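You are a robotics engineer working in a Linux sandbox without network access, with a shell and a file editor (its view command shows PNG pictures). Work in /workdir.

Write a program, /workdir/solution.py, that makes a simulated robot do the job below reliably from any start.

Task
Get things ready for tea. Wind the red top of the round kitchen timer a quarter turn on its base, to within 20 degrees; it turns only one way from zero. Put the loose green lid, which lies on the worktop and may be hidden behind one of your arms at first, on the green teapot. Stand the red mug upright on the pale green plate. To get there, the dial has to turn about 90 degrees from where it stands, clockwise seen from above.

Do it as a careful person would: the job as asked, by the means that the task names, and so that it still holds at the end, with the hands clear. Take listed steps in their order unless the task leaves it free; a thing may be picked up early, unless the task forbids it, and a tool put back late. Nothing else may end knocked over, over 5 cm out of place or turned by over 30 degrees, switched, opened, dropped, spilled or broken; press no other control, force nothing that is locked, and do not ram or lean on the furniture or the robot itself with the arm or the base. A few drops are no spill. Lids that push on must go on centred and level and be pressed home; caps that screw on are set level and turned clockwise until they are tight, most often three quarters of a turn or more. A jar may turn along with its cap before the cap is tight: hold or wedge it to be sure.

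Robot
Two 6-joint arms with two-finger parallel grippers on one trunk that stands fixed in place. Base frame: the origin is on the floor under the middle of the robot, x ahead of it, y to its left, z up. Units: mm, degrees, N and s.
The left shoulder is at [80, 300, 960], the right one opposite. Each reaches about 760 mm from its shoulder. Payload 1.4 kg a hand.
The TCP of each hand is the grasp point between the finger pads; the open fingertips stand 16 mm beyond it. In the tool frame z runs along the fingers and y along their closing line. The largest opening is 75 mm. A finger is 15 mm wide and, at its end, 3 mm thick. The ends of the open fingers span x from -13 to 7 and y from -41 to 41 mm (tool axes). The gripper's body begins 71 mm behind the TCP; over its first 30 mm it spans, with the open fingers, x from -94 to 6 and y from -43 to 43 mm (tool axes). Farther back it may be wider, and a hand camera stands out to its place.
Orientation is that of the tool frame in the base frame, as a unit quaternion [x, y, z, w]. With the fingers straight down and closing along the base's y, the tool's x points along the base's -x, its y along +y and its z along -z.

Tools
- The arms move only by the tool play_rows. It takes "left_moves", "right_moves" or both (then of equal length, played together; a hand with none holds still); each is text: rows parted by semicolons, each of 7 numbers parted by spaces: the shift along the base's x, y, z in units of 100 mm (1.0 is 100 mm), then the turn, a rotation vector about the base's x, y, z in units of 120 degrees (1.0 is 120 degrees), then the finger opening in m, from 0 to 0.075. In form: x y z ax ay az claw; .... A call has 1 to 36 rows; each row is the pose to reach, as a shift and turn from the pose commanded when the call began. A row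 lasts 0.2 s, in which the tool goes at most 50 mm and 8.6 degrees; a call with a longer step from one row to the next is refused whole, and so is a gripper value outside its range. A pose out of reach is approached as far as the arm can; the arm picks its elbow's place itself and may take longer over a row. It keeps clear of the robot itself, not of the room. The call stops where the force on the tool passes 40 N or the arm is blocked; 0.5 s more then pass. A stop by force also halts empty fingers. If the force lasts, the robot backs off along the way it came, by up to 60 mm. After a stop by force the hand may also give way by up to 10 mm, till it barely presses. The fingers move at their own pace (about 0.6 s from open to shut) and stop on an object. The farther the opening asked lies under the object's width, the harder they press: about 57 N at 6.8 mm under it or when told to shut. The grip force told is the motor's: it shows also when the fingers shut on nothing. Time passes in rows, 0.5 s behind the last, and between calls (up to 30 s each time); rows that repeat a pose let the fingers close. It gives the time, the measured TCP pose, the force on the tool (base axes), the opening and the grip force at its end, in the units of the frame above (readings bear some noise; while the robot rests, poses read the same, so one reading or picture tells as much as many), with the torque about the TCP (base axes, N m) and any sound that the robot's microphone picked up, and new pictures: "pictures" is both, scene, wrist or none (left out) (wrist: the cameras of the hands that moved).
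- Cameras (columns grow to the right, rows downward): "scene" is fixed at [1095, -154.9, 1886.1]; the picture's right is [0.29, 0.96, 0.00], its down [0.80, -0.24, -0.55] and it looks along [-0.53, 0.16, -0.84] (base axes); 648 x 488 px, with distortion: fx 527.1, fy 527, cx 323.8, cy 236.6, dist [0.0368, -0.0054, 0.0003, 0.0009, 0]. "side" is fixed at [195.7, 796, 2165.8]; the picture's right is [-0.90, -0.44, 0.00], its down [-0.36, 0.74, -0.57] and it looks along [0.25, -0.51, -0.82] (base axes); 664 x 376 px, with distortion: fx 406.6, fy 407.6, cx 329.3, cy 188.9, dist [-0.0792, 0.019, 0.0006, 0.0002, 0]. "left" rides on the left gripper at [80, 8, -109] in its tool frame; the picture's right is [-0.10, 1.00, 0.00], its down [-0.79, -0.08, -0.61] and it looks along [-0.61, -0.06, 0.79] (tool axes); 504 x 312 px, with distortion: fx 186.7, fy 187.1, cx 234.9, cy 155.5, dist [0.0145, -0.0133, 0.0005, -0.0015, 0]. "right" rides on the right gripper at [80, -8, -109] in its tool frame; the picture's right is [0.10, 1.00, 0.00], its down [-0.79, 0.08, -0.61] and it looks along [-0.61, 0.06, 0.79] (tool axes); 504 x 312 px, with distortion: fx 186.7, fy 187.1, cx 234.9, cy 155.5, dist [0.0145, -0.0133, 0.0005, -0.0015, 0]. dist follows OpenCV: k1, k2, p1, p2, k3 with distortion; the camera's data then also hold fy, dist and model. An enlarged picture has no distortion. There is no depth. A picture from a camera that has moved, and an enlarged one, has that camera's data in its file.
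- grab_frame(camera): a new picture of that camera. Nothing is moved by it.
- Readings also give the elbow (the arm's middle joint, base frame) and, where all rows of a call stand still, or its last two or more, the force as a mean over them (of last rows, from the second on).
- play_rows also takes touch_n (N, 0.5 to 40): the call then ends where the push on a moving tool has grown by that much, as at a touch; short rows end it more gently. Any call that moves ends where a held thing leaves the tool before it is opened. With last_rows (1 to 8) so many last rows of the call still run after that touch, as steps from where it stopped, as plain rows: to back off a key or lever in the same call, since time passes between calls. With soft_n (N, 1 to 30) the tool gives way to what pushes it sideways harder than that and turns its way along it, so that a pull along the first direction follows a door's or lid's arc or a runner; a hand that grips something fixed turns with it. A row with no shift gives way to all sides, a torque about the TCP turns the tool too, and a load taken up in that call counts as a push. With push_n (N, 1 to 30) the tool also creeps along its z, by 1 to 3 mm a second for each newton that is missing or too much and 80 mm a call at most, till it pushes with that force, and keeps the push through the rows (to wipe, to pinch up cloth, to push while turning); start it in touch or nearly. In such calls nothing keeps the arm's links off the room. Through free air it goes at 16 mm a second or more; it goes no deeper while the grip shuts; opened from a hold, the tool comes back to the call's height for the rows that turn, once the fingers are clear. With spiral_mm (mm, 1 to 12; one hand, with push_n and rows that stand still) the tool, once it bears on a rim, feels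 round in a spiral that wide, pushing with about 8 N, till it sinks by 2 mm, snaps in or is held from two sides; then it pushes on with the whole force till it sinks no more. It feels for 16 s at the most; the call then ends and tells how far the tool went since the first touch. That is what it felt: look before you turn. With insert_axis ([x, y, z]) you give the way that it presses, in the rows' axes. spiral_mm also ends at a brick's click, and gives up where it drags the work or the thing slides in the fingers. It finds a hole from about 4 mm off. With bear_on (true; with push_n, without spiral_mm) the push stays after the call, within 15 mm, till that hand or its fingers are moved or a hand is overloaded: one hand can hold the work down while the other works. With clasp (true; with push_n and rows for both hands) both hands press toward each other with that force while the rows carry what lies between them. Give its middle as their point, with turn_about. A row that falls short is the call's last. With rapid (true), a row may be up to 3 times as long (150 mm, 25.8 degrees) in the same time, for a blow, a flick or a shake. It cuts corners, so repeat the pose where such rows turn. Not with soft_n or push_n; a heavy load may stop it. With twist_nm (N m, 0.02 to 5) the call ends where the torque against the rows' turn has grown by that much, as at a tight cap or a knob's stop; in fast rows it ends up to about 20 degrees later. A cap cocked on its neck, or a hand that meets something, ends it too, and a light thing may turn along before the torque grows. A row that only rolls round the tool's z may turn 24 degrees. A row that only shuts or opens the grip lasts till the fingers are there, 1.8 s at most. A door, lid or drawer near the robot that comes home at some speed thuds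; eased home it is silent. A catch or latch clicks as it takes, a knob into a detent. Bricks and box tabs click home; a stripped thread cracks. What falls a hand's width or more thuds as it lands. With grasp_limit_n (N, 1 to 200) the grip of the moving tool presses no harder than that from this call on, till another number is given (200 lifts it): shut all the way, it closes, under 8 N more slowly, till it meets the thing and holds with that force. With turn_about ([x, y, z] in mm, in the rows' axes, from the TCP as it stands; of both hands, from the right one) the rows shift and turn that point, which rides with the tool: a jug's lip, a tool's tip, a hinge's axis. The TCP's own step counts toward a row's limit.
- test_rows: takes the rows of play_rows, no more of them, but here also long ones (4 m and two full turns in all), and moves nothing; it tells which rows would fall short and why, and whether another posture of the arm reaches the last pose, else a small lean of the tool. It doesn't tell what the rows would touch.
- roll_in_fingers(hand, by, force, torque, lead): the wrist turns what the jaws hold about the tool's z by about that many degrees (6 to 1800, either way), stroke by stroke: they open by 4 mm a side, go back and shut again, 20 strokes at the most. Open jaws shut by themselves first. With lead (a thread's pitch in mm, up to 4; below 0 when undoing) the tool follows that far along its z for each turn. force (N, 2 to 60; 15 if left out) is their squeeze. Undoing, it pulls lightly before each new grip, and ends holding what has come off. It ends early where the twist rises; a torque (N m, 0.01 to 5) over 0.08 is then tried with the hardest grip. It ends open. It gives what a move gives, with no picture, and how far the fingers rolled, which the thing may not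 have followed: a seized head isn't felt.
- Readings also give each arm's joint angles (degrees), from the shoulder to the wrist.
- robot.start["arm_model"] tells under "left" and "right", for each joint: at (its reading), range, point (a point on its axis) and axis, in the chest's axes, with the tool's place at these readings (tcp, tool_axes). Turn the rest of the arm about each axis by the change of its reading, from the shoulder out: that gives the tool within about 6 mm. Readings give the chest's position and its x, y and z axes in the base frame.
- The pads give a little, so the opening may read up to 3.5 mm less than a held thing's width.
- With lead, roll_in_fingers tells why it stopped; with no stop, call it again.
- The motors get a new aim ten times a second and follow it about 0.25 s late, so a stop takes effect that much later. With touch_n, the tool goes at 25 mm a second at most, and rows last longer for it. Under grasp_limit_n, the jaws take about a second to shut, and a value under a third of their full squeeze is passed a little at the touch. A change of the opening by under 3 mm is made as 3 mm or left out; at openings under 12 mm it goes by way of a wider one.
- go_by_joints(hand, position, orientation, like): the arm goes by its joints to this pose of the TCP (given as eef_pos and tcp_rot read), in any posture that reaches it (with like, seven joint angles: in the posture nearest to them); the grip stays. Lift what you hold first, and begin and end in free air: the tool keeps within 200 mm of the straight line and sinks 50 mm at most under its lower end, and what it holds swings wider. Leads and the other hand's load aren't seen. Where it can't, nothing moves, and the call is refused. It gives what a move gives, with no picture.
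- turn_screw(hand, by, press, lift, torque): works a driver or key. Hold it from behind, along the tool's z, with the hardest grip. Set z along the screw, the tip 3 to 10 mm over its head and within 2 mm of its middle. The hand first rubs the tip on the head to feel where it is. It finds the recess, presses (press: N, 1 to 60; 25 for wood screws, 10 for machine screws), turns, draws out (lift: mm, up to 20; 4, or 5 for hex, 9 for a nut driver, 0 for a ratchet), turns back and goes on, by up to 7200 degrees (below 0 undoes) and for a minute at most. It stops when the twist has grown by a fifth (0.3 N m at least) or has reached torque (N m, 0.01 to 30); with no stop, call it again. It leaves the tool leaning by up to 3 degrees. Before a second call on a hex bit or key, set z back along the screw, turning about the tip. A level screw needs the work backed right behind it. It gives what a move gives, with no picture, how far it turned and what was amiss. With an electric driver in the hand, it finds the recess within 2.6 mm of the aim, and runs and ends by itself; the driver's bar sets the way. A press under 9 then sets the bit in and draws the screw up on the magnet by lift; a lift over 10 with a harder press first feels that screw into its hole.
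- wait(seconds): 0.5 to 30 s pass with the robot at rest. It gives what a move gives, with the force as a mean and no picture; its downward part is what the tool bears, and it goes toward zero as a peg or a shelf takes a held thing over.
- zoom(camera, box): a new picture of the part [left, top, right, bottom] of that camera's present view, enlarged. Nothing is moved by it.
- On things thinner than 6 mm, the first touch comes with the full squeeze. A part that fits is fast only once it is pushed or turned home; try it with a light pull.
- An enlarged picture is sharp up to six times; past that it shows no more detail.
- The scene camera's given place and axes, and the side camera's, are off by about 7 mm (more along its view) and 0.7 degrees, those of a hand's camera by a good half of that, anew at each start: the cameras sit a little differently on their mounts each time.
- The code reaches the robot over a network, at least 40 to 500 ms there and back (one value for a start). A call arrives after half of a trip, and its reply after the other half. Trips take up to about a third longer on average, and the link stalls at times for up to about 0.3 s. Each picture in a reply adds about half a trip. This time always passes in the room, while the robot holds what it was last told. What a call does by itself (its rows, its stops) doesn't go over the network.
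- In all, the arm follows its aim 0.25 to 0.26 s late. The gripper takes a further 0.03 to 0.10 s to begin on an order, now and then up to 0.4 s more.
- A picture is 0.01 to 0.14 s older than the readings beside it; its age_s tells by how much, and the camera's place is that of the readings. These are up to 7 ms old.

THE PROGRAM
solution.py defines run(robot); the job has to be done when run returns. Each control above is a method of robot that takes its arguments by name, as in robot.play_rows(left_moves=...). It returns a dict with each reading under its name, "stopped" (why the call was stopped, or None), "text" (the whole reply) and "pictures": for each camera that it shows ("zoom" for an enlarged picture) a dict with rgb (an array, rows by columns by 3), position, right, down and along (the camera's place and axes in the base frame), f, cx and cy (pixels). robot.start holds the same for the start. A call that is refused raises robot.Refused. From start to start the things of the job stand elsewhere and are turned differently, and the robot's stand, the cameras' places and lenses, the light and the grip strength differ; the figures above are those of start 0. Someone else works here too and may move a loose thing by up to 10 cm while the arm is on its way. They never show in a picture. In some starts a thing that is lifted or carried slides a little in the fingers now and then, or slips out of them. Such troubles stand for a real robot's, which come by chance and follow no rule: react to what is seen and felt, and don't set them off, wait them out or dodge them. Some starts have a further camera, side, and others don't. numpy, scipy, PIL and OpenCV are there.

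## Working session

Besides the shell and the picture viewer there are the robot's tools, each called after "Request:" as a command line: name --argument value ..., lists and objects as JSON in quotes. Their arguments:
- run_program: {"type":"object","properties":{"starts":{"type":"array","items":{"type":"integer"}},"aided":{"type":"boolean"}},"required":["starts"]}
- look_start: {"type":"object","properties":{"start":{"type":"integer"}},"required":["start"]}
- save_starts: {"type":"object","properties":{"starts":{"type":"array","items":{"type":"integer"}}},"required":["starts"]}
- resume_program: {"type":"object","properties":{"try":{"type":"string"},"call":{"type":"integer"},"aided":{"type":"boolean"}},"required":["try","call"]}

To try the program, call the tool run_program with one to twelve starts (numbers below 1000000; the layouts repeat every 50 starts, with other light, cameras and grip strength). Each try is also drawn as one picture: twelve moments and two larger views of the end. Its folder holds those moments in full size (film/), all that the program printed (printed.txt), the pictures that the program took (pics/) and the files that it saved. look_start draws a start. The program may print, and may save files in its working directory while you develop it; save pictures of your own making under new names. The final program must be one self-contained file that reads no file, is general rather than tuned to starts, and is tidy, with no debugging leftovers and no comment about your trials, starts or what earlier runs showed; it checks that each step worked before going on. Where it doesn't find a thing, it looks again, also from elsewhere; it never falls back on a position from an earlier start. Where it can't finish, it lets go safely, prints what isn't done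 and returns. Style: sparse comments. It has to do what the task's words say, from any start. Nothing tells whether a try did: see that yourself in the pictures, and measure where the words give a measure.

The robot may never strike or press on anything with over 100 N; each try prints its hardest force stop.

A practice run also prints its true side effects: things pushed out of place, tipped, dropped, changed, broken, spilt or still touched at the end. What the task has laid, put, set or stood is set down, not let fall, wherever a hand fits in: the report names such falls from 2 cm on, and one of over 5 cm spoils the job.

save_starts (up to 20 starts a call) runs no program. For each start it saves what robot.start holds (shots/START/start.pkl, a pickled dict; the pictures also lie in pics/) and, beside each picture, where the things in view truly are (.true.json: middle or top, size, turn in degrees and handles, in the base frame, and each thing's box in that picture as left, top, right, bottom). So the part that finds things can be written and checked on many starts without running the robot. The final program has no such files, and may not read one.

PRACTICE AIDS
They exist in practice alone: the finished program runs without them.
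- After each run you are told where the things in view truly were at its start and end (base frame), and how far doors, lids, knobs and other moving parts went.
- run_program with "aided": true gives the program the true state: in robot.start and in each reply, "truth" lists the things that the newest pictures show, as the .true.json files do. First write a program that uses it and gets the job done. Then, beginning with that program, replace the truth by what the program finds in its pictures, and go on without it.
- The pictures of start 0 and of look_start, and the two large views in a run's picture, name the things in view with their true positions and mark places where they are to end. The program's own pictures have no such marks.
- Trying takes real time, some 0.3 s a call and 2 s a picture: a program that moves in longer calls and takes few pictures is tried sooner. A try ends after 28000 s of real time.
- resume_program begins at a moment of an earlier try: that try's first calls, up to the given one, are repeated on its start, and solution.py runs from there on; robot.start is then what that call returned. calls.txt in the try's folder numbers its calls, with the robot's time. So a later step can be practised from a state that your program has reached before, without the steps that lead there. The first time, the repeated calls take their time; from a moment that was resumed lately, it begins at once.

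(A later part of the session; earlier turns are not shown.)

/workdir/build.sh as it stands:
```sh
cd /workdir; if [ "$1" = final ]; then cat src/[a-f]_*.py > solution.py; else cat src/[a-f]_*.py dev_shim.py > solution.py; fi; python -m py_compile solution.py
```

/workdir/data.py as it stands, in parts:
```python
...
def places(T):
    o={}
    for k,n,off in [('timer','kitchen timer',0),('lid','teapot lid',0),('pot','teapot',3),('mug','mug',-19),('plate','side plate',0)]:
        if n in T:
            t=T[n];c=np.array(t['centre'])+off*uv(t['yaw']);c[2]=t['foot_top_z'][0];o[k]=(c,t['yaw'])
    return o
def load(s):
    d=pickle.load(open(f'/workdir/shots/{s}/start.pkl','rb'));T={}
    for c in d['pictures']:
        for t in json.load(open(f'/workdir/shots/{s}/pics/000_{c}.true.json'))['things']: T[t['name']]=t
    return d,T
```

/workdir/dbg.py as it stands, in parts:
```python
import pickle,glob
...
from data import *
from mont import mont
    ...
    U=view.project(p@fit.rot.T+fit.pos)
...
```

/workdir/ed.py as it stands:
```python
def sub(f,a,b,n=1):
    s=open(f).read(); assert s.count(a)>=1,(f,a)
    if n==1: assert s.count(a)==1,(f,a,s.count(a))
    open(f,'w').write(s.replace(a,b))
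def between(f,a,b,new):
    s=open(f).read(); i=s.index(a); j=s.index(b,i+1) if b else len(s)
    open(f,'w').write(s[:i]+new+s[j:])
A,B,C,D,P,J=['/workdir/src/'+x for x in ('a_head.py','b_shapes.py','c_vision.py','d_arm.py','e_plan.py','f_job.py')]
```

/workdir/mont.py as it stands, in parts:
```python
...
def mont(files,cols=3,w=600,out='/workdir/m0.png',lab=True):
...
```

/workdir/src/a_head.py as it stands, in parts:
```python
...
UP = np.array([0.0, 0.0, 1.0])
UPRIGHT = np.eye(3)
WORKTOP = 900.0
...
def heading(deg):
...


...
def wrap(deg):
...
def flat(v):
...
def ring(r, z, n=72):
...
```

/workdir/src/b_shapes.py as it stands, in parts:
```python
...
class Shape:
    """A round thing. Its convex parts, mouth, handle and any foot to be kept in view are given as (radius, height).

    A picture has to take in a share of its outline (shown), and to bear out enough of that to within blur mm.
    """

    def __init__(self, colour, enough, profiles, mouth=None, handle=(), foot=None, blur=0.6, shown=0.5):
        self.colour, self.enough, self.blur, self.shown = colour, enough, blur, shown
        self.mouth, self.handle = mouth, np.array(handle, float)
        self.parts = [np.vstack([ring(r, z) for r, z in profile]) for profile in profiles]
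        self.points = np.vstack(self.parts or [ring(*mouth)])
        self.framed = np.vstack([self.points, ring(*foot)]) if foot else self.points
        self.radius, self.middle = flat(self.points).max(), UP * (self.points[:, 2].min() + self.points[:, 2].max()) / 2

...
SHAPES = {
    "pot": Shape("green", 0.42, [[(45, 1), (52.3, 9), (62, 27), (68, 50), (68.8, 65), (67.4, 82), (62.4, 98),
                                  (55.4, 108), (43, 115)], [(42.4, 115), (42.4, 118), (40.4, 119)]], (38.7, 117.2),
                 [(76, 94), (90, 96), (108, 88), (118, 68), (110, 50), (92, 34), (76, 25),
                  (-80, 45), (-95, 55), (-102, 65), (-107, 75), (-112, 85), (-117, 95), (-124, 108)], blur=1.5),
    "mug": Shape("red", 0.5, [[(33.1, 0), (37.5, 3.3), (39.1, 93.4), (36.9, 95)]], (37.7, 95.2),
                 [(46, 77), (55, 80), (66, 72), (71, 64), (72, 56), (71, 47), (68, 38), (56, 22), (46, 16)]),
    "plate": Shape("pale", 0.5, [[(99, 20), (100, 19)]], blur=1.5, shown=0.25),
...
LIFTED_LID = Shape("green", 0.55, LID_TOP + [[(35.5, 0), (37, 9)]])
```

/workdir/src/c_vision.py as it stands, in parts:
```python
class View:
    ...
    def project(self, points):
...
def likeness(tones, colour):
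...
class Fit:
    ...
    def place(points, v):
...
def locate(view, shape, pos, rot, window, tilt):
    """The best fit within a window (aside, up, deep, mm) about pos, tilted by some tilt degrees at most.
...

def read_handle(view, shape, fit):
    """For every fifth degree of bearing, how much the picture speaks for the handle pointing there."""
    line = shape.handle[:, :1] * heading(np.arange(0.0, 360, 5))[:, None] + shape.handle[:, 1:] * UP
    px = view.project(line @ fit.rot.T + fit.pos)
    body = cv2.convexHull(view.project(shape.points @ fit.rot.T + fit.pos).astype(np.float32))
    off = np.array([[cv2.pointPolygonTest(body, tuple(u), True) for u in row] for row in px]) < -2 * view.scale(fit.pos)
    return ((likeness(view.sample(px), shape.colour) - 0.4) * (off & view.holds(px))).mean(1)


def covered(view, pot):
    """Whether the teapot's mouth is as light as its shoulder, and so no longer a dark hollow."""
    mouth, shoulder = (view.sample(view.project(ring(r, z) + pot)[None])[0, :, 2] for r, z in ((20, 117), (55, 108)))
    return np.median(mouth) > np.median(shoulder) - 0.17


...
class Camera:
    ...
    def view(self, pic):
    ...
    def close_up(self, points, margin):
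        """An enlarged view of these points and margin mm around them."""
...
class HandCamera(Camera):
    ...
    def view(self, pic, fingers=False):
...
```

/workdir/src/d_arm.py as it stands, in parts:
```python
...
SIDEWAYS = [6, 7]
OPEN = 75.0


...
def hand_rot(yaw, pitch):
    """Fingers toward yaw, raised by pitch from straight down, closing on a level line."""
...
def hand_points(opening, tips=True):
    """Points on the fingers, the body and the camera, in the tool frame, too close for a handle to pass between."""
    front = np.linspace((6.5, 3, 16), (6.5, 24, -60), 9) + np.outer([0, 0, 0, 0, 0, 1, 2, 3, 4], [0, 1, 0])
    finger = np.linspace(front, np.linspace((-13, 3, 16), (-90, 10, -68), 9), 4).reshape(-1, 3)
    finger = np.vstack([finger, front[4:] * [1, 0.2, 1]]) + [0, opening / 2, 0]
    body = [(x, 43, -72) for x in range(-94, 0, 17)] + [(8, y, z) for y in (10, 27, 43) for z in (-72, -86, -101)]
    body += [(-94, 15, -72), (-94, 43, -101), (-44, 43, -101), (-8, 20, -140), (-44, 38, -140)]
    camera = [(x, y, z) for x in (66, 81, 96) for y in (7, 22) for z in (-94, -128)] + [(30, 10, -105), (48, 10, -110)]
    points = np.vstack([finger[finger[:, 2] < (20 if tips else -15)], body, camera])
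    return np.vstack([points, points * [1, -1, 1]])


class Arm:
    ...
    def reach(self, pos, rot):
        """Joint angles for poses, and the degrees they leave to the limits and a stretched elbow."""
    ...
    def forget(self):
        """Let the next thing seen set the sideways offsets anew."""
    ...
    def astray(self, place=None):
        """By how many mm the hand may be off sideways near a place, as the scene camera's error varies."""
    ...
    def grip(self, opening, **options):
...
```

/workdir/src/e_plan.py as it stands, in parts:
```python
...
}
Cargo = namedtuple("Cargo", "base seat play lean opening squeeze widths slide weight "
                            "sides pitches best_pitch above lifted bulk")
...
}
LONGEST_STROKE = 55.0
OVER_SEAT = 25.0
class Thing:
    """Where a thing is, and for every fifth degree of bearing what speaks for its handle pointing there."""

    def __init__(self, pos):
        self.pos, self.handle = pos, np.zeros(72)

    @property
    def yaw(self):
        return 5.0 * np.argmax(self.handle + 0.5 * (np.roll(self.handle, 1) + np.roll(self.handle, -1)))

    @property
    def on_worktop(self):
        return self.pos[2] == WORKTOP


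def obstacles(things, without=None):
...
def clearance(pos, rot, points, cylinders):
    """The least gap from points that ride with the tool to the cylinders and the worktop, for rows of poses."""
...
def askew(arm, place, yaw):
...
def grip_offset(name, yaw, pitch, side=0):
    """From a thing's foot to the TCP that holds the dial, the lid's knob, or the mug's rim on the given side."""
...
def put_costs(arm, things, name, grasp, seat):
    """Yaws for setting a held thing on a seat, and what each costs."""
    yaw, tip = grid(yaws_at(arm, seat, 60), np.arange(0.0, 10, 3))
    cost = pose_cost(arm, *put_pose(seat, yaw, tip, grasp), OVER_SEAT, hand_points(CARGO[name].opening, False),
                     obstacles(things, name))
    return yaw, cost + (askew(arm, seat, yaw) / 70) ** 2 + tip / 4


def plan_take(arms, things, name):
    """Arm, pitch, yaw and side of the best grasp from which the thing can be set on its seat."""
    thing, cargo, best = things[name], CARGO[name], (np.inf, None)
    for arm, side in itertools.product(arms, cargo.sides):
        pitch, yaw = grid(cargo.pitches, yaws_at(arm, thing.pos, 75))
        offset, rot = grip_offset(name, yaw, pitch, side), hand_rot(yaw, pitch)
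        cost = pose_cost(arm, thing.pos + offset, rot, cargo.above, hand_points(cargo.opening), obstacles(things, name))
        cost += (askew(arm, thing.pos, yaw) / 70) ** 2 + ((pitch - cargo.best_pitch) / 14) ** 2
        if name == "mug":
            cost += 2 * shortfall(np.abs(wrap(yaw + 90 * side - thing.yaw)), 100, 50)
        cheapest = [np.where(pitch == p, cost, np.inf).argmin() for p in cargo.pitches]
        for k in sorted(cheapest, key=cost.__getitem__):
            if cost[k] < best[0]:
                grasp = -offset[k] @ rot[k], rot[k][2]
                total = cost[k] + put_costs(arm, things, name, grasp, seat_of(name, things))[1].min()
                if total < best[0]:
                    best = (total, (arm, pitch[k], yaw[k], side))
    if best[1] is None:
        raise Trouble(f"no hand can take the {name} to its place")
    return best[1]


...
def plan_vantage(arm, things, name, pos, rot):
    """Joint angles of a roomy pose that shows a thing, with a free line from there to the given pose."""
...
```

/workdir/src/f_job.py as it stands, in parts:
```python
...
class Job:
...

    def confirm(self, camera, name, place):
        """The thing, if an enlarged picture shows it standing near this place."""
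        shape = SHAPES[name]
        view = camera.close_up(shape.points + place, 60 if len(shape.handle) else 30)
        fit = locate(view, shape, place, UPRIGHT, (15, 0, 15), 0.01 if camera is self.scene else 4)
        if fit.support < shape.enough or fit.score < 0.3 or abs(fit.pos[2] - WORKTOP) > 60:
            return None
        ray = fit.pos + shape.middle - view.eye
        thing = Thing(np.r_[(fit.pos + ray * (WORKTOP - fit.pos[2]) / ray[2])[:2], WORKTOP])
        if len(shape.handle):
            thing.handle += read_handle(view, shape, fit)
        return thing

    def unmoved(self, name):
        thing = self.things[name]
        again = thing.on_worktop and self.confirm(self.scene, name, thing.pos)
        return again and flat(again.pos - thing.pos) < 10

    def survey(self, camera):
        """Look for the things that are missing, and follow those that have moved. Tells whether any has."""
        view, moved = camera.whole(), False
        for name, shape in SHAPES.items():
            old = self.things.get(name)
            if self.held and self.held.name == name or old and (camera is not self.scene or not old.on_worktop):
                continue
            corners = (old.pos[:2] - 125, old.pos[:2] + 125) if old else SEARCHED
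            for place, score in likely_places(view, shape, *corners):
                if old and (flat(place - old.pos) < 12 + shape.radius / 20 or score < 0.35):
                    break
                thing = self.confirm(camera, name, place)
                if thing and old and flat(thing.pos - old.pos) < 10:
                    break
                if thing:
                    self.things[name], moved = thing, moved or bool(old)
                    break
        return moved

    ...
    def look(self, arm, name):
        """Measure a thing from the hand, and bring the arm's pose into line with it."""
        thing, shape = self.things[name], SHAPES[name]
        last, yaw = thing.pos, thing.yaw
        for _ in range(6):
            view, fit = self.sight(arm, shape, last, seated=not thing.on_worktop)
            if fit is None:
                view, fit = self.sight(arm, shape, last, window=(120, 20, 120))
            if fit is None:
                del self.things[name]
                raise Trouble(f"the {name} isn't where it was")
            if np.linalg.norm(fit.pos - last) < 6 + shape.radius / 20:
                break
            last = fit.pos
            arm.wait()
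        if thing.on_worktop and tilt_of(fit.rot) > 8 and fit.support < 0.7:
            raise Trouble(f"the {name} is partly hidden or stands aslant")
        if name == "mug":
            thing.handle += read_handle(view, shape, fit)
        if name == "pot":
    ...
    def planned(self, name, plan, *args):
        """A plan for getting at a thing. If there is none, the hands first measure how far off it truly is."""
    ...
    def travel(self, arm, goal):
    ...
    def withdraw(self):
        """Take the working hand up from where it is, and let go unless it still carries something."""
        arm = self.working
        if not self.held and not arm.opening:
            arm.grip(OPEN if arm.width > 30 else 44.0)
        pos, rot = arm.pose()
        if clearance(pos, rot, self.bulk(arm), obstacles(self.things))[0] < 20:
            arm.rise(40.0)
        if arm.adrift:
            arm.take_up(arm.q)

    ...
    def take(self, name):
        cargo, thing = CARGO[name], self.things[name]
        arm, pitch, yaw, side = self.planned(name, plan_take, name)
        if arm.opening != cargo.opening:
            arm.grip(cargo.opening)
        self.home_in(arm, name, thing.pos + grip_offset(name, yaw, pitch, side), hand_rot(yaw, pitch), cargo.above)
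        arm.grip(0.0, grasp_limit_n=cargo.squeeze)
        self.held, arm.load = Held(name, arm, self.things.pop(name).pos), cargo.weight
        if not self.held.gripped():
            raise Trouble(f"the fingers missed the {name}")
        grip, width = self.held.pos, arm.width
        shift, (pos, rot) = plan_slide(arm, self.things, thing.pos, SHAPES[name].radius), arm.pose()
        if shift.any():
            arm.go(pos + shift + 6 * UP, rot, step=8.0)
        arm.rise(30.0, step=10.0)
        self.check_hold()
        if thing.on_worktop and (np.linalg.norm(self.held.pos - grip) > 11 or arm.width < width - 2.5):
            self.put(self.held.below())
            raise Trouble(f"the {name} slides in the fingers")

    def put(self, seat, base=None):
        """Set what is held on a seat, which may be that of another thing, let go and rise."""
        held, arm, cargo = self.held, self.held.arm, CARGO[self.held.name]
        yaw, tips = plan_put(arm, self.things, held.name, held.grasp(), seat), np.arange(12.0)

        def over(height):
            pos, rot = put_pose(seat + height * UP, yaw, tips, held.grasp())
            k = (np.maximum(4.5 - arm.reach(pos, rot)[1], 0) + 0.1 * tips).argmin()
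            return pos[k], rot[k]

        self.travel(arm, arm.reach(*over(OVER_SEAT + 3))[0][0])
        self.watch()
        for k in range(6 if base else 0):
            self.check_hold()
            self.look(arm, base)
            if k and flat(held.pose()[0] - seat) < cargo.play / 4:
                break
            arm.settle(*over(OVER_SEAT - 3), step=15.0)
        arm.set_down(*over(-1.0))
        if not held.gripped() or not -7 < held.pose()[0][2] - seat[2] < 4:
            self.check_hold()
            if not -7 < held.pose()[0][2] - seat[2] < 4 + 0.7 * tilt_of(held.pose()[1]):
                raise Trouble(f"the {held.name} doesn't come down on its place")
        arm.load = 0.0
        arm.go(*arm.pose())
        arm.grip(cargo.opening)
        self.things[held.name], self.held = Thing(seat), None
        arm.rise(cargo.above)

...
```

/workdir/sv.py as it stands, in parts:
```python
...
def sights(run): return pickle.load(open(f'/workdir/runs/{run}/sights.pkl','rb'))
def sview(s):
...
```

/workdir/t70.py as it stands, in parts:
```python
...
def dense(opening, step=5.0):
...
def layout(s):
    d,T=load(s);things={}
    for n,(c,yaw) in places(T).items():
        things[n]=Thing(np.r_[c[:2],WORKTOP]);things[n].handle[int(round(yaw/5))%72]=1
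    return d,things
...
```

```bash
cd /workdir && cat > t73.py <<'EOF'
from sv import *
import glob,os,re
rows=[]
for run in sorted(glob.glob('/workdir/runs/0[34]*')):
    run=os.path.basename(run);s=int(run.split('start')[1])%50
    try: S=sights(run)
    except Exception: continue
    if s>=40: continue
    T=places(load(s)[1]);got={}
    for x in S:
        if x['n']>16 or x['args'][3]>.1 or x['name'] in got or x['name'] not in T or x['fit'][2]<SHAPES[x['name']].enough: continue
        v=sview(x);f=Fit(*x['fit'][:3]);sh=SHAPES[x['name']];ray=f.pos+sh.middle-v.eye
        th=Thing(np.r_[(f.pos+ray*(WORKTOP-f.pos[2])/ray[2])[:2],WORKTOP])
        if len(sh.handle): th.handle+=read_handle(v,sh,f)
        got[x['name']]=(th,v.eye)
    if 'pot' not in got or 'lid' not in got or 'mug' not in got or 'timer' not in got: continue
    e={k:(got[k][0].pos-T[k][0])[:2] for k in got};p=got['pot'][0];m=got['mug'][0]
    rows.append((run,wrap(p.yaw-T['pot'][1]),p.handle.max(),wrap(m.yaw-T['mug'][1]),m.handle.max(),flat(e['pot']-e['lid']),flat(e['pot']-e['timer']),flat(e['mug']-e['timer'])))
A=np.array([r[1:] for r in rows]);print(len(A));P=[50,80,90,95,100]
for j,n in enumerate(['pot yaw','ev','mug yaw','ev','pot-lid','pot-timer','mug-timer']): print(n,np.percentile(np.abs(A[:,j]),P if n!='ev' else [0,5,20,50]))
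for r in rows:
    if abs(r[1])>7 or abs(r[3])>15: print(r[0],np.array(r[1:]))
EOF
python t73.py
```

```text
94
pot yaw [  2.     4.4  178.   178.35 180.  ]
ev [0.09 0.13 0.25 0.47]
mug yaw [  2.     3.     4.    78.65 178.  ]
ev [0.   0.   0.26 0.43]
pot-lid [ 3.1   4.87  5.94  6.46 11.58]
pot-timer [ 3.27  5.54  6.02  7.05 12.77]
mug-timer [2.21 3.88 5.   5.8  6.09]
030_start10 [-180.      0.51    3.      0.59    0.54    3.01    2.69]
030_start13 [ -3.     0.23 178.     0.     2.08   3.98   1.22]
030_start19 [-178.      0.51    4.      0.38    1.24    4.8     2.24]
032_start20 [  0.     0.34 169.    -0.03   4.86   5.32   1.94]
032_start31 [ -2.     0.48 -30.     0.     1.     2.12   0.56]
033_start0 [-178.      0.51   -4.      0.39    3.31    2.92    3.74]
034_start58 [178.     0.51  -4.     0.35   3.9    3.02   1.05]
034_start69 [-178.      0.53    4.      0.45    3.29    7.44    4.14]
035_start50 [  2.     0.51 171.     0.     5.57   5.54   2.66]
035_start62 [-48.     0.13  -2.     0.07   3.73   6.43   4.73]
035_start69 [-178.      0.53    4.      0.45    3.29    7.44    4.09]
037_start102 [-180.      0.42   -3.      0.53    5.19    2.44    1.42]
037_start103 [  3.     0.5  175.     0.     4.96   1.89   1.54]
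037_start107 [178.     0.51  -2.     0.6    3.     3.78   2.18]
037_start108 [-177.      0.51   -4.      0.4     2.47    3.44    2.11]
038_start116 [-180.      0.51  178.      0.02    2.46    4.66    2.46]
038_start121 [-177.      0.5    -2.      0.31    2.93    3.39    2.12]
039_start124 [-180.      0.56   -2.      0.25    1.13    2.52    1.95]
039_start133 [177.     0.51  -2.     0.6    4.11   2.33   1.28]
042_start156 [-179.      0.36    0.      0.42    0.75    3.12    1.32]
```

```bash
cd /workdir && cat > t74.py <<'EOF'
from sv import *
ims=[]
for run in '030_start10 033_start0 034_start58 037_start102 038_start116 042_start156 035_start62 042_start170'.split():
    s=int(run.split('start')[1])%50;T=places(load(s)[1]);x=[x for x in sights(run) if x['name']=='pot'][0]
    v=sview(x);f=Fit(*x['fit'][:3]);sh=SHAPES['pot'];ev=read_handle(v,sh,f);th=Thing(0);th.handle+=ev
    im=x['rgb'][:,:,::-1].copy()
    for yaw,col in ((th.yaw,(0,0,255)),(T['pot'][1],(0,255,255))):
        for u in v.project((sh.handle[:,:1]*heading(yaw)+sh.handle[:,1:]*UP)@f.rot.T+f.pos): cv2.circle(im,tuple(u.astype(int)),3,col,-1)
    print(run,th.yaw,ev.max().round(2),T['pot'][1],ev[int(round(T['pot'][1]/5))%72].round(2));ims.append(im)
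mont(ims,4,490)
EOF
python t74.py
```

```text
030_start10 90.0 0.51 -90.0 0.51
033_start0 165.0 0.51 -17.0 0.44
034_start58 175.0 0.51 -3.0 0.48
037_start102 290.0 0.42 110.0 0.29
038_start116 110.0 0.51 -70.0 0.43
042_start156 255.0 0.36 74.0 0.36
035_start62 265.0 0.13 -47.0 0.12
042_start170 275.0 0.13 -90.0 0.13
```

View /workdir/m0.png

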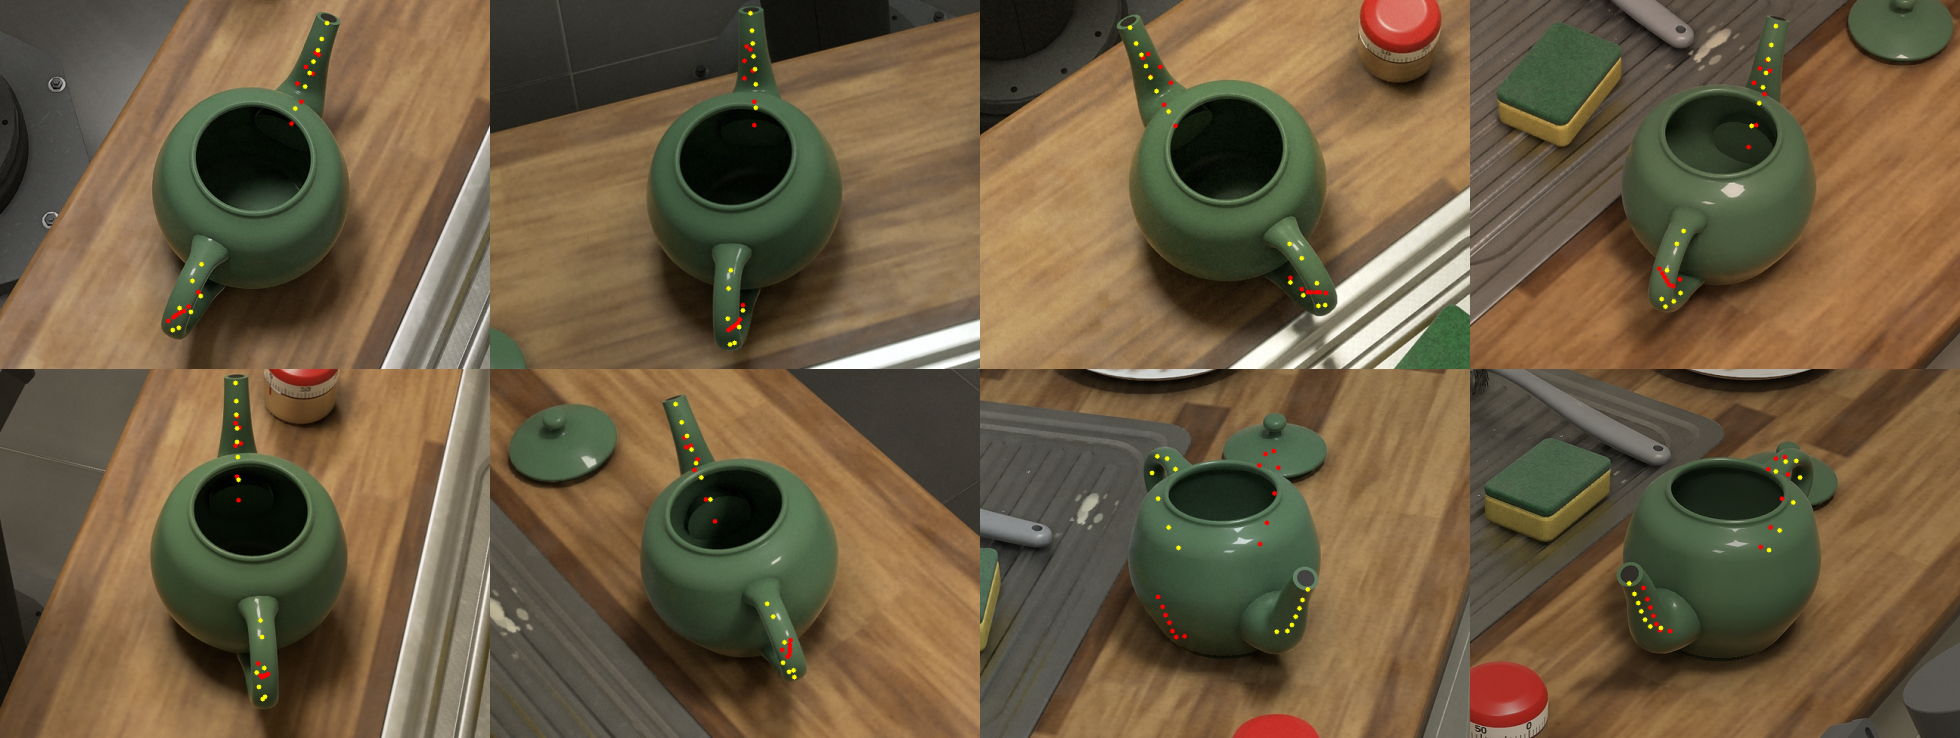

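```bash
cd /workdir && cat > e37.py <<'EOF'
from ed import *
sub(B,'''"""A round thing. Its convex parts, mouth, handle and any foot to be kept in view are given as (radius, height).''',
'''"""A round thing. Its convex parts, mouth, handle, spout and a foot to keep in view are given as (radius, height).''')
sub(B,'''        self.colour, self.enough, self.blur, self.shown = colour, enough, blur, shown
        self.mouth, self.handle = mouth, np.array(handle, float)
''','''        self.colour, self.enough, self.blur, self.shown, self.mouth = colour, enough, blur, shown, mouth
        self.limbs = [np.array(line, float) for line in limbs]
''')
sub(B,'handle=(), foot','limbs=(), foot')
sub(B,'''                 [(76, 94), (90, 96), (108, 88), (118, 68), (110, 50), (92, 34), (76, 25),
                  (-80, 45), (-95, 55), (-102, 65), (-107, 75), (-112, 85), (-117, 95), (-124, 108)], blur=1.5),''',
'''                 [[(66, 92), (90, 96), (108, 88), (118, 68), (110, 50), (92, 34), (70, 24)],
                  [(-70, 42), (-95, 55), (-107, 75), (-117, 95), (-124, 110)]], blur=1.5),''')
sub(B,'''[(46, 77), (55, 80), (66, 72), (71, 64), (72, 56), (71, 47), (68, 38), (56, 22), (46, 16)]),''',
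'''[[(42, 76), (55, 80), (66, 72), (72, 56), (68, 38), (56, 22), (42, 15)]]),''')
between(C,'def read_handle','def covered','''def read_handle(view, shape, fit):
    """For every fifth degree of bearing, how much colour beside the body a handle pointing there accounts for."""
    def pixels(points):
        return np.round(view.project(points @ fit.rot.T + fit.pos)).astype(np.int32)

    colour, scale, areas = (likeness(view.tones, shape.colour) - 0.5) * view.clear, view.scale(fit.pos), []
    cv2.fillConvexPoly(colour, cv2.convexHull(pixels(shape.points * [1.05, 1.05, 1])), 0)
    for out in heading(np.arange(0.0, 360, 5)):
        lines = [pixels(limb[:, :1] * out + limb[:, 1:] * UP) for limb in shape.limbs]
        areas.append(cv2.mean(colour * cv2.polylines(0 * view.clear, lines, False, 1, int(1 + 12 * scale)))[0])
    return np.array(areas) * colour.size / (30 * scale) ** 2


''')
sub(J,'60 if len(shape.handle) else 30','65 if shape.limbs else 30')
sub(J,'if len(shape.handle):','if shape.limbs:')
EOF
python e37.py && sed -i 's/if len(sh.handle)/if sh.limbs/' t73.py && time python t73.py
```

```text
94
pot yaw [  2.     3.     3.     4.35 177.  ]
ev [0.1  0.15 0.35 0.71]
mug yaw [  2.    4.    5.   11.7 180. ]
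ev [0.   0.01 0.04 0.22]
pot-lid [ 3.1   4.87  5.94  6.46 11.58]
pot-timer [ 3.27  5.54  6.02  7.05 12.77]
mug-timer [2.21 3.88 5.   5.8  6.09]
032_start31 [  -2.      0.75 -180.      0.      1.      2.12    0.56]
034_start52 [   5.      0.21 -153.     -0.      3.03    5.83    1.19]
035_start52 [   5.      0.21 -153.     -0.      3.07    5.78    1.2 ]
035_start62 [-48.     0.22  -2.     0.01   3.73   6.43   4.73]
037_start108 [-177.      0.57   -4.      0.2     2.47    3.44    2.11]
039_start133 [177.     0.54  -2.     0.39   4.11   2.33   1.28]
real	0m11.056s
user	0m8.401s
sys	0m1.788s
```

```bash
cd /workdir && cat > t74.py <<'EOF'
from sv import *
ims=[]
for run in '037_start108 039_start133 030_start10 033_start0 034_start58 037_start102 038_start116 042_start156'.split():
    s=int(run.split('start')[1])%50;T=places(load(s)[1]);x=[x for x in sights(run) if x['name']=='pot'][0]
    v=sview(x);f=Fit(*x['fit'][:3]);sh=SHAPES['pot'];ev=read_handle(v,sh,f);th=Thing(0);th.handle+=ev
    im=(x['rgb'][:,:,::-1]*(.5+.5*likeness(v.tones,'green')[...,None])).astype(np.uint8)
    for yaw,col in ((T['pot'][1]+180,(0,0,255)),(T['pot'][1],(0,255,255))):
        cv2.polylines(im,[v.project((l[:,:1]*heading(yaw)+l[:,1:]*UP)@f.rot.T+f.pos).astype(np.int32) for l in sh.limbs],False,col,1)
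    k=int(round(T['pot'][1]/5))
    print(run,th.yaw,T['pot'][1],np.roll(ev,2-k)[:5].round(2),np.roll(ev,38-k)[:5].round(2));ims.append(im)
mont(ims,4,490)
EOF
python t74.py
```

```text
037_start108 180.0 -3.0 [-0.82 -0.53  0.45  0.57 -0.44] [-0.53 -0.25  0.39  0.47 -0.15]
039_start133 80.0 -97.0 [-0.48  0.54  0.47 -0.52 -0.95] [-0.22  0.48  0.45 -0.22 -0.6 ]
030_start10 270.0 -90.0 [-0.59  0.3   0.92  0.24 -0.64] [-0.27  0.34  0.74  0.32 -0.46]
033_start0 345.0 -17.0 [-0.31  0.72  0.68 -0.27 -0.76] [-0.02  0.5   0.57 -0.03 -0.49]
034_start58 355.0 -3.0 [-0.69 -0.07  0.86  0.77 -0.21] [-0.52  0.14  0.68  0.57  0.06]
037_start102 110.0 110.0 [-0.57  0.09  0.58 -0.03 -0.55] [-0.31  0.13  0.4   0.1  -0.23]
038_start116 290.0 -70.0 [-0.65  0.03  0.72  0.07 -0.7 ] [-0.32  0.13  0.44  0.14 -0.36]
042_start156 75.0 74.0 [-0.53  0.09  0.53 -0.18 -0.67] [-0.21  0.14  0.31 -0.01 -0.41]
```

View /workdir/m0.png

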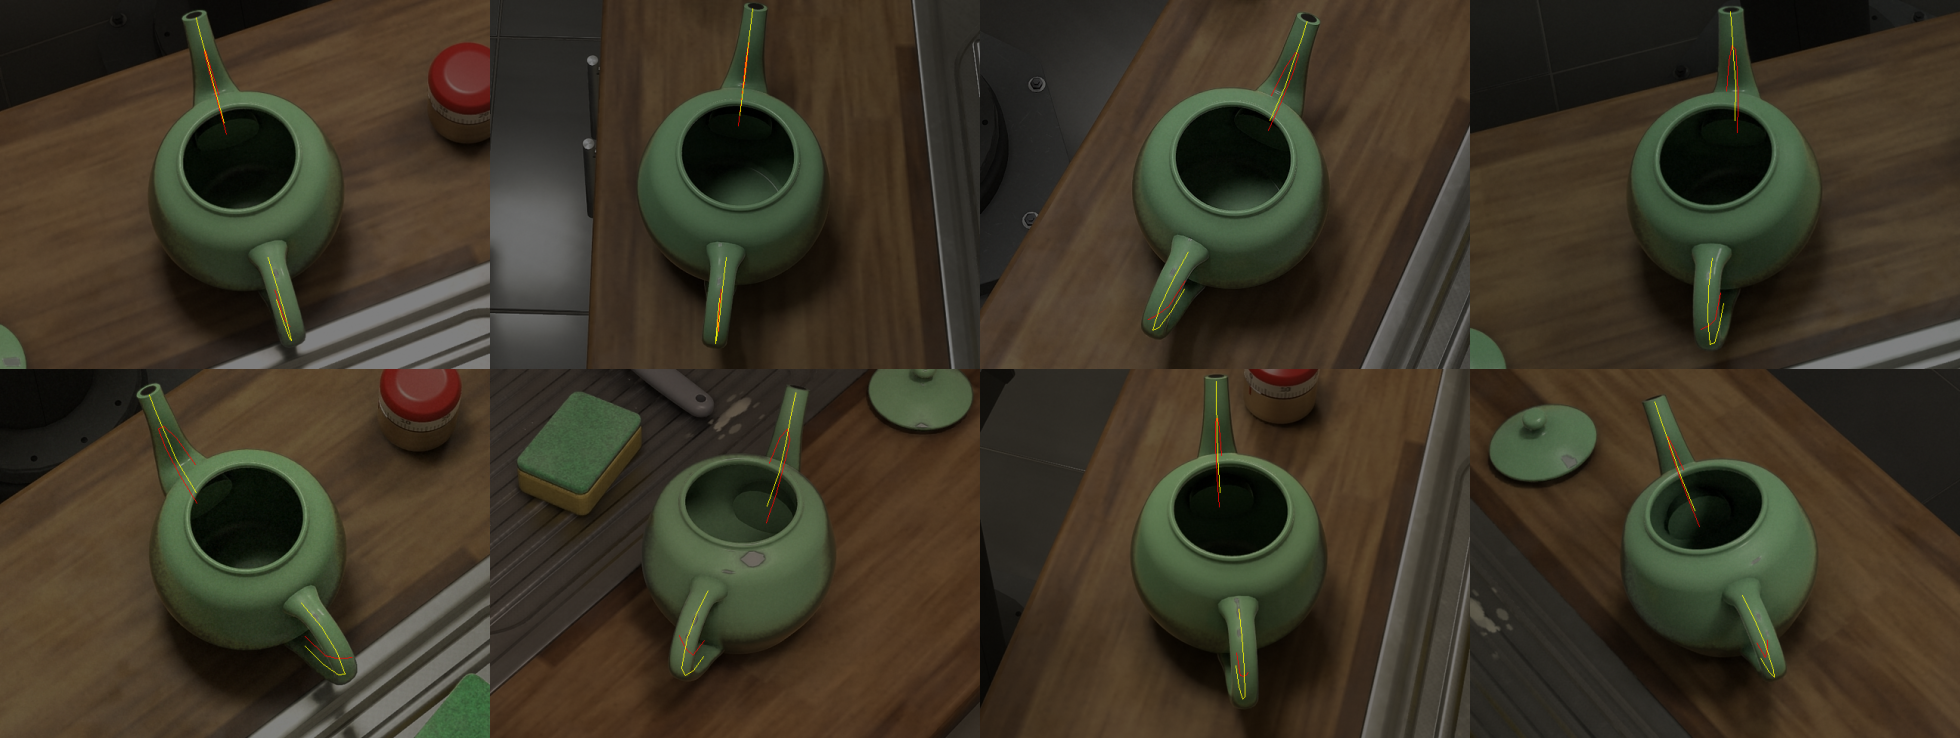

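```bash
cd /workdir && cat > e38.py <<'EOF'
from ed import *
sub(C,'"""For every fifth degree of bearing, how much colour','"""For every second degree of bearing, how much colour')
sub(C,'np.arange(0.0, 360, 5)):','np.arange(0.0, 360, 2)):')
sub(C,'int(1 + 12 * scale)','int(1 + 10 * scale)')
sub(P,'for every fifth degree of bearing what','for every second degree of bearing what')
sub(P,'np.zeros(72)','np.zeros(180)')
sub(P,'return 5.0 * np.argmax(self.handle + 0.5 * (np.roll(self.handle, 1) + np.roll(self.handle, -1)))','return 2.0 * gaussian_filter1d(self.handle, 0.7, mode="wrap").argmax()')
EOF
python e38.py && sed -i 's/int(round(yaw\/5))%72/int(round(yaw\/2))%180/' t70.py && time python t73.py
```

```text
94
pot yaw [ 1.  2.  2.  2. 53.]
ev [0.08 0.13 0.33 0.62]
mug yaw [  1.     2.     3.     5.75 149.  ]
ev [0.   0.   0.06 0.25]
pot-lid [ 3.1   4.87  5.94  6.46 11.58]
pot-timer [ 3.27  5.54  6.02  7.05 12.77]
mug-timer [2.21 3.88 5.   5.8  6.09]
034_start52 [   2.      0.22 -149.      0.      3.03    5.83    1.19]
035_start50 [-1.    0.91 17.   -0.    5.57  5.54  2.66]
035_start52 [   2.      0.22 -149.      0.      3.07    5.78    1.2 ]
035_start62 [-53.     0.19  -1.     0.02   3.73   6.43   4.73]
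038_start116 [ 0.    0.62 17.   -0.    2.46  4.66  2.46]
real	0m23.097s
user	0m14.360s
sys	0m1.504s
```

```bash
cd /workdir && cat > e39.py <<'EOF'
from ed import *
between(J,'    def confirm(self','    def unmoved','''    def confirm(self, camera, name, place):
        """The thing, if an enlarged picture shows it standing near this place.

        The scene camera is sure of the direction to it. A hand's camera may be pitched, but is sure of the distance.
        """
        shape, fixed = SHAPES[name], camera is self.scene
        view = camera.close_up(shape.points + place, (65 if shape.limbs else 30) + (0 if fixed else 30))
        fit = locate(view, shape, place, UPRIGHT, *(((15, 0, 15), 0.01) if fixed else ((30, 45, 45), 4.0)))
        if fit.support < shape.enough or fit.score < 0.3 or abs(fit.pos[2] - WORKTOP) > 60:
            return None
        ray, drop = fit.pos + shape.middle - view.eye, WORKTOP + shape.middle[2] - view.eye[2]
        share = drop / ray[2] if fixed else np.sqrt(max(ray @ ray - drop ** 2, 0.0)) / flat(ray)
        thing = Thing(np.r_[(view.eye + share * ray)[:2], WORKTOP])
        if shape.limbs:
            thing.handle += read_handle(view, shape, fit)
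        return thing

    def check_handle(self, name, old):
        """One view can leave in doubt where a handle points: add how it stood before, or what a hand's camera sees."""
        thing = self.things[name]
        if old:
            thing.handle += 0.2 * old.handle
        elif SHAPES[name].limbs and not self.held:
            arm = min(self.arms, key=lambda arm: flat(thing.pos - arm.points[0]))
            again = self.confirm(arm.camera, name, thing.pos)
            thing.handle += again.handle if again else 0.0

''')
sub(J,'''                    self.things[name], moved = thing, moved or bool(old)
''','''                    self.things[name], moved = thing, moved or bool(old)
                    self.check_handle(name, old)
''')
sub(J,'''                del self.things[name]
''','''                del self.things[name]
                arm.forget()
''')
sub(J,'''        self.travel(arm, arm.reach(*over(OVER_SEAT + 3))[0][0])
''','''        if base and arm.astray() > 30:
            self.travel(arm, plan_vantage(arm, self.things, base, *over(OVER_SEAT + 3)))
            self.look(arm, base)
        self.travel(arm, arm.reach(*over(OVER_SEAT + 3))[0][0])
''')
# narrow opening
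sub(P,'''    """Arm, pitch, yaw and side of the best grasp from which the thing can be set on its seat."""''','''    """Arm, pitch, yaw, side and opening of the best grasp from which the thing can be set on its seat."""''')
sub(P,'''    for arm, side in itertools.product(arms, cargo.sides):''','''    for arm, side, opening in itertools.product(arms, cargo.sides, (WIDE, NARROW)):''')
sub(P,'''cargo.above, hand_points(cargo.opening), obstacles(things, name))
        cost += (askew(arm, thing.pos, yaw) / 70) ** 2 + ((pitch - cargo.best_pitch) / 14) ** 2
''','''cargo.above, hand_points(opening), obstacles(things, name))
        cost += (askew(arm, thing.pos, yaw) / 70) ** 2 + ((pitch - cargo.best_pitch) / 14) ** 2 + (WIDE - opening) / 10
''')
sub(P,'(arm, pitch[k], yaw[k], side))','(arm, pitch[k], yaw[k], side, opening))')
sub(P,'hand_points(CARGO[name].opening, False),\n                     obstacles(things, name))','hand_points(WIDE, False), obstacles(things, name))')
between(P,'Cargo = namedtuple','LONGEST_STROKE','''Cargo = namedtuple("Cargo", "base seat play lean squeeze widths slide weight sides pitches best_pitch above lifted bulk")
CARGO = {
    "lid": Cargo(base="pot", seat=109.0, play=5.0, lean=2.8, squeeze=30, widths=(8, 23), slide=12, weight=0.8,
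                 sides=(0,), pitches=np.r_[12:36:4, 36:67:2].astype(float), best_pitch=44, above=32.0,
                 lifted=LIFTED_LID, bulk=ring(43, 0, 12)),
    "mug": Cargo(base="plate", seat=9.0, play=20.0, lean=6.0, squeeze=45, widths=(1.5, 14), slide=33, weight=3.0,
                 sides=(1, -1), pitches=np.arange(15.0, 61, 3), best_pitch=28, above=42.0,
                 lifted=SHAPES["mug"], bulk=np.vstack([ring(39, 0, 12), ring(70, 20, 16)])),
}
''')
sub(D,'OPEN = 75.0\n','OPEN, WIDE, NARROW = 75.0, 44.0, 31.0\n')
sub(J,'''        arm, pitch, yaw, side = self.planned(name, plan_take, name)
        if arm.opening != cargo.opening:
            arm.grip(cargo.opening)
''','''        arm, pitch, yaw, side, opening = self.planned(name, plan_take, name)
        if arm.opening != opening:
            arm.grip(opening)
''')
sub(J,'arm.grip(cargo.opening)','arm.grip(WIDE)')
sub(J,'OPEN if arm.width > 30 else 44.0','OPEN if arm.width > 30 else WIDE')
EOF
python e39.py && grep -n "opening" src/f_job.py src/e_plan.py && sh build.sh && time OMP_NUM_THREADS=1 OPENBLAS_NUM_THREADS=1 python t70.py
```

```text
src/f_job.py:201:        points, held = hand_points(arm.opening), self.held
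src/f_job.py:249:        if not self.held and not arm.opening:
src/f_job.py:270:            if arm.opening != OPEN:
src/f_job.py:322:        arm, pitch, yaw, side, opening = self.planned(name, plan_take, name)
src/f_job.py:323:        if arm.opening != opening:
src/f_job.py:324:            arm.grip(opening)
src/e_plan.py:134:        room = clearance(pos, rot, hand_points(arm.opening), obstacles(things))
src/e_plan.py:166:    """Arm, pitch, yaw, side and opening of the best grasp from which the thing can be set on its seat."""
src/e_plan.py:168:    for arm, side, opening in itertools.product(arms, cargo.sides, (WIDE, NARROW)):
src/e_plan.py:171:        cost = pose_cost(arm, thing.pos + offset, rot, cargo.above, hand_points(opening), obstacles(things, name))
src/e_plan.py:172:        cost += (askew(arm, thing.pos, yaw) / 70) ** 2 + ((pitch - cargo.best_pitch) / 14) ** 2 + (WIDE - opening) / 10
src/e_plan.py:181:                    best = (total, (arm, pitch[k], yaw[k], side, opening))
src/e_plan.py:209:    yaw, points, cylinders = bearing(rot[:, 2]), hand_points(arm.opening), obstacles(things)
src/e_plan.py:220:    masked = (at_tips[..., 0] < 15) & (np.abs(at_tips[..., 1]) > arm.opening / 2 - 8)
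(np.str_('lid'), 'lid') 192 none 0 model gap <0,5,12 [np.int64(1), np.int64(4), np.int64(12)] dense gap <-5,0,5,12 [np.int64(0), np.int64(2), np.int64(6), np.int64(12)]
(np.str_('mug'), 'mug') 175 none 6 model gap <0,5,12 [np.int64(0), np.int64(0), np.int64(1)] dense gap <-5,0,5,12 [np.int64(0), np.int64(0), np.int64(0), np.int64(1)]
(np.str_('pot'), 'lid') 113 none 0 model gap <0,5,12 [np.int64(1), np.int64(1), np.int64(13)] dense gap <-5,0,5,12 [np.int64(1), np.int64(1), np.int64(1), np.int64(13)]
10 4 pot lid right 46 -8 31 -4.512396 -10.533188
16 11 lid lid right 48 28 31 5.0837812 2.6648061
17 9 mug mug - 0 0 0 nan nan
18 10 lid lid right 56 36 31 1.0472288 -0.37425232
18 11 lid lid right 56 64 31 4.2583942 2.8259878
20 8 lid lid right 58 64 31 -3.1547003 -4.3457546
20 9 lid lid right 54 54 31 4.896517 3.532299
20 11 lid lid right 42 5 44 5.294385 1.5068377
27 5 mug mug - 0 0 0 nan nan
27 10 mug mug - 0 0 0 nan nan
28 8 mug mug - 0 0 0 nan nan
34 2 mug mug - 0 0 0 nan nan
36 1 mug mug - 0 0 0 nan nan
real	2m49.688s
user	5m0.022s
sys	0m2.110s
```

```bash
cd /workdir && python - <<'EOF'
from ed import *
sub(D,"np.vstack([finger, front[4:] * [1, 0.2, 1]])","np.vstack([finger, front[2:] * [1, 0.5, 1], front[2:] * [1, 0, 1]])")
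EOF
cat > t75.py <<'EOF'
from t70 import *
rng=np.random.default_rng(0);th={'pot':Thing(np.array([0,0,900.]))};N=20000
yaw,pitch=rng.uniform(0,360,N),rng.uniform(12,66,N);foot=rng.uniform(105,200,N)[:,None]*heading(rng.uniform(0,360,N))+900*UP
pos,rot=foot+grip_offset('lid',yaw,pitch),hand_rot(yaw,pitch)
for op in (31,44,75):
    m=clearance(pos,rot,hand_points(op),obstacles(th));d=clearance(pos,rot,dense(op),obstacles(th));k=(m>-5)&(m<15)
    print(op,len(hand_points(op)),k.sum(),np.percentile((m-d)[k],[50,90,99,100]))
    for i in np.where(k)[0][np.argsort((d-m)[k])[:5]]:
        P=dense(op);g=[clearance(pos[i],rot[i],p[None],obstacles(th))[0] for p in P];print('   ',pitch[i].round(),m[i].round(1),d[i].round(1),P[np.argmin(g)])
EOF
python t75.py
```

```text
31 168 5634 [0.   1.81 4.73 9.54]
    34.0 -4.2 -13.8 [  8.   0. -72.]
    19.0 -2.2 -11.6 [ -1.27   0.   -72.  ]
    19.0 -1.0 -9.5 [-37.22  34.94 -61.89]
    46.0 -2.7 -11.2 [  20.   -15.  -102.5]
    39.0 -4.6 -12.9 [  40.    15.  -107.5]
44 168 5798 [ 0.    1.88  4.76 11.37]
    20.0 5.5 -5.9 [-19.82   0.   -72.  ]
    34.0 -4.2 -13.8 [  8.   0. -72.]
    19.0 -2.2 -11.6 [ -1.27   0.   -72.  ]
    38.0 -3.0 -12.3 [ -1.27   0.   -72.  ]
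    19.0 6.6 -2.7 [-29.09   0.   -72.  ]
75 168 5694 [ 0.    2.    6.   20.33]
    20.0 14.5 -5.9 [-19.82   0.   -72.  ]
    19.0 13.6 -2.7 [-29.09   0.   -72.  ]
    18.0 13.0 -2.2 [-29.09   0.   -72.  ]
    16.0 14.2 -0.4 [-38.36  11.   -72.  ]
    24.0 12.5 -1.8 [-29.09 -11.   -72.  ]
```

```bash
cd /workdir && python - <<'EOF'
from ed import *
between(D,"    body = [(x, 43, -72)","    points = np.vstack([finger[",'''    body = [(x, y, -72) for x in range(-94, 0, 17) for y in (10, 43)] + [(-94, 43, -101), (-44, 43, -101)]
    body += [(8, y, z) for y in (8, 26, 43) for z in (-72, -86, -101)] + [(-8, 20, -140), (-44, 38, -140)]
    camera = [(x, y, z) for x in (66, 81, 96) for y in (7, 22) for z in (-94, -128)]
    camera += np.linspace((22, 10, -103), (50, 10, -110), 3).tolist()
''')
EOF
python t75.py | grep -v '^  '; sh build.sh; awk 'length>120' src/*.py
```

```text
31 180 5630 [0.   1.78 4.53 8.57]
44 180 5793 [0.   1.85 4.49 8.55]
75 180 5713 [0.   1.94 4.84 8.55]
Cargo = namedtuple("Cargo", "base seat play lean squeeze widths slide weight sides pitches best_pitch above lifted bulk")
    cost = pose_cost(arm, *put_pose(seat, yaw, tip, grasp), OVER_SEAT, hand_points(WIDE, False), obstacles(things, name))
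```

Request:
run_program --starts '[160,170]'

```text
start 160: the program ran to its end; ended at 353 s after 232 calls; force stops 0; side effects: none; picture: runs/043_start160/film.png
truly, at the start (base frame, mm): dial middle [488.0, 24.0, 948.0], turned to 0.0 degrees (shut 0.0, open 355.0); teapot lid middle [659.0, -387.0, 920.0], turned 69.0 degrees; teapot middle [585.0, -176.0, 959.0], turned -90.0 degrees; mug middle [631.0, 202.0, 947.0], turned 32.0 degrees; side plate middle [586.0, 454.0, 910.0], turned -106.0 degrees; kitchen timer middle [488.0, 24.0, 917.0], turned -66.0 degrees
truly, at the end (base frame, mm): dial middle [488.0, 24.0, 948.0], turned to 95.8 degrees (shut 0.0, open 355.0); teapot lid middle [587.0, -179.0, 1029.0], turned 59.0 degrees; teapot middle [585.0, -176.0, 959.0], turned -90.0 degrees; mug middle [587.0, 471.0, 954.0], turned 76.0 degrees; side plate middle [586.0, 454.0, 910.0], turned -106.0 degrees; kitchen timer middle [488.0, 24.0, 917.0], turned -68.0 degrees
truly, parts that move: dial turns from 0 (shut) to 355 (open) degrees: 0 at the start, 0 to 100.5 on the way, 95.8 at the end; spray rocker turns from 12 (shut) to 0 (open) degrees: 0 at the start, 0 to 0 on the way, 0 at the end; spray head slides from 0 (shut) to 150 (open) mm: -0 at the start, -0 to -0 on the way, -0 at the end; pause button slides from 3 (shut) to 0 (open) mm: -0 at the start, -0 to -0 on the way, -0 at the end; toaster browning dial turns from 0 (shut) to 250 (open) degrees: 100 at the start, 100 to 100 on the way, 100 at the end
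recover the lid keeps moving
recover the right arm stopped: stopped in row 5 (right hand): the held thing l
recover the mug slides in the fingers
recover the mug keeps moving

start 170: the program ran to its end; ended at 325 s after 181 calls; force stops 0; side effects: none; picture: runs/043_start170/film.png
truly, at the start (base frame, mm): dial middle [625.0, 31.0, 948.0], turned to 0.0 degrees (shut 0.0, open 355.0); teapot lid middle [637.0, -375.0, 920.0], turned 175.0 degrees; teapot middle [585.0, -176.0, 959.0], turned -90.0 degrees; mug middle [655.0, 191.0, 947.0], turned 46.0 degrees; side plate middle [614.0, 404.0, 910.0], turned 172.0 degrees; kitchen timer middle [625.0, 31.0, 917.0], turned -107.0 degrees; sponge middle [780.0, -241.0, 914.0]
truly, at the end (base frame, mm): dial middle [624.0, 32.0, 948.0], turned to 97.7 degrees (shut 0.0, open 355.0); teapot lid middle [631.0, -300.0, 920.0], turned 174.0 degrees; teapot middle [580.0, -175.0, 959.0], turned -99.0 degrees; mug middle [616.0, 417.0, 954.0], turned 85.0 degrees; side plate middle [614.0, 404.0, 910.0], turned 172.0 degrees
truly, parts that move: dial turns from 0 (shut) to 355 (open) degrees: 0 at the start, 0 to 99.9 on the way, 97.7 at the end; spray rocker turns from 12 (shut) to 0 (open) degrees: 0 at the start, 0 to 0 on the way, 0 at the end; spray head slides from 0 (shut) to 150 (open) mm: -0 at the start, -0 to -0 on the way, -0 at the end; pause button slides from 3 (shut) to 0 (open) mm: -0 at the start, -0 to -0 on the way, -0 at the end; strainer knob slides from 0 (shut) to 4 (open) mm: 0 at the start, 0 to 0 on the way, 0 at the end
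recover the lid keeps moving
recover the lid keeps moving
recover the lid keeps moving
forget right
recover no hand can take the lid to its place
forget right
recover no hand can take the lid to its place
forget right
forget right
recover no hand can take the lid to its place
forget right
recover no hand can take the lid to its place
forget right
recover no hand can take the lid to its place
forget right
Not done: the lid is not on the teapot: no hand can take the lid to its place
```

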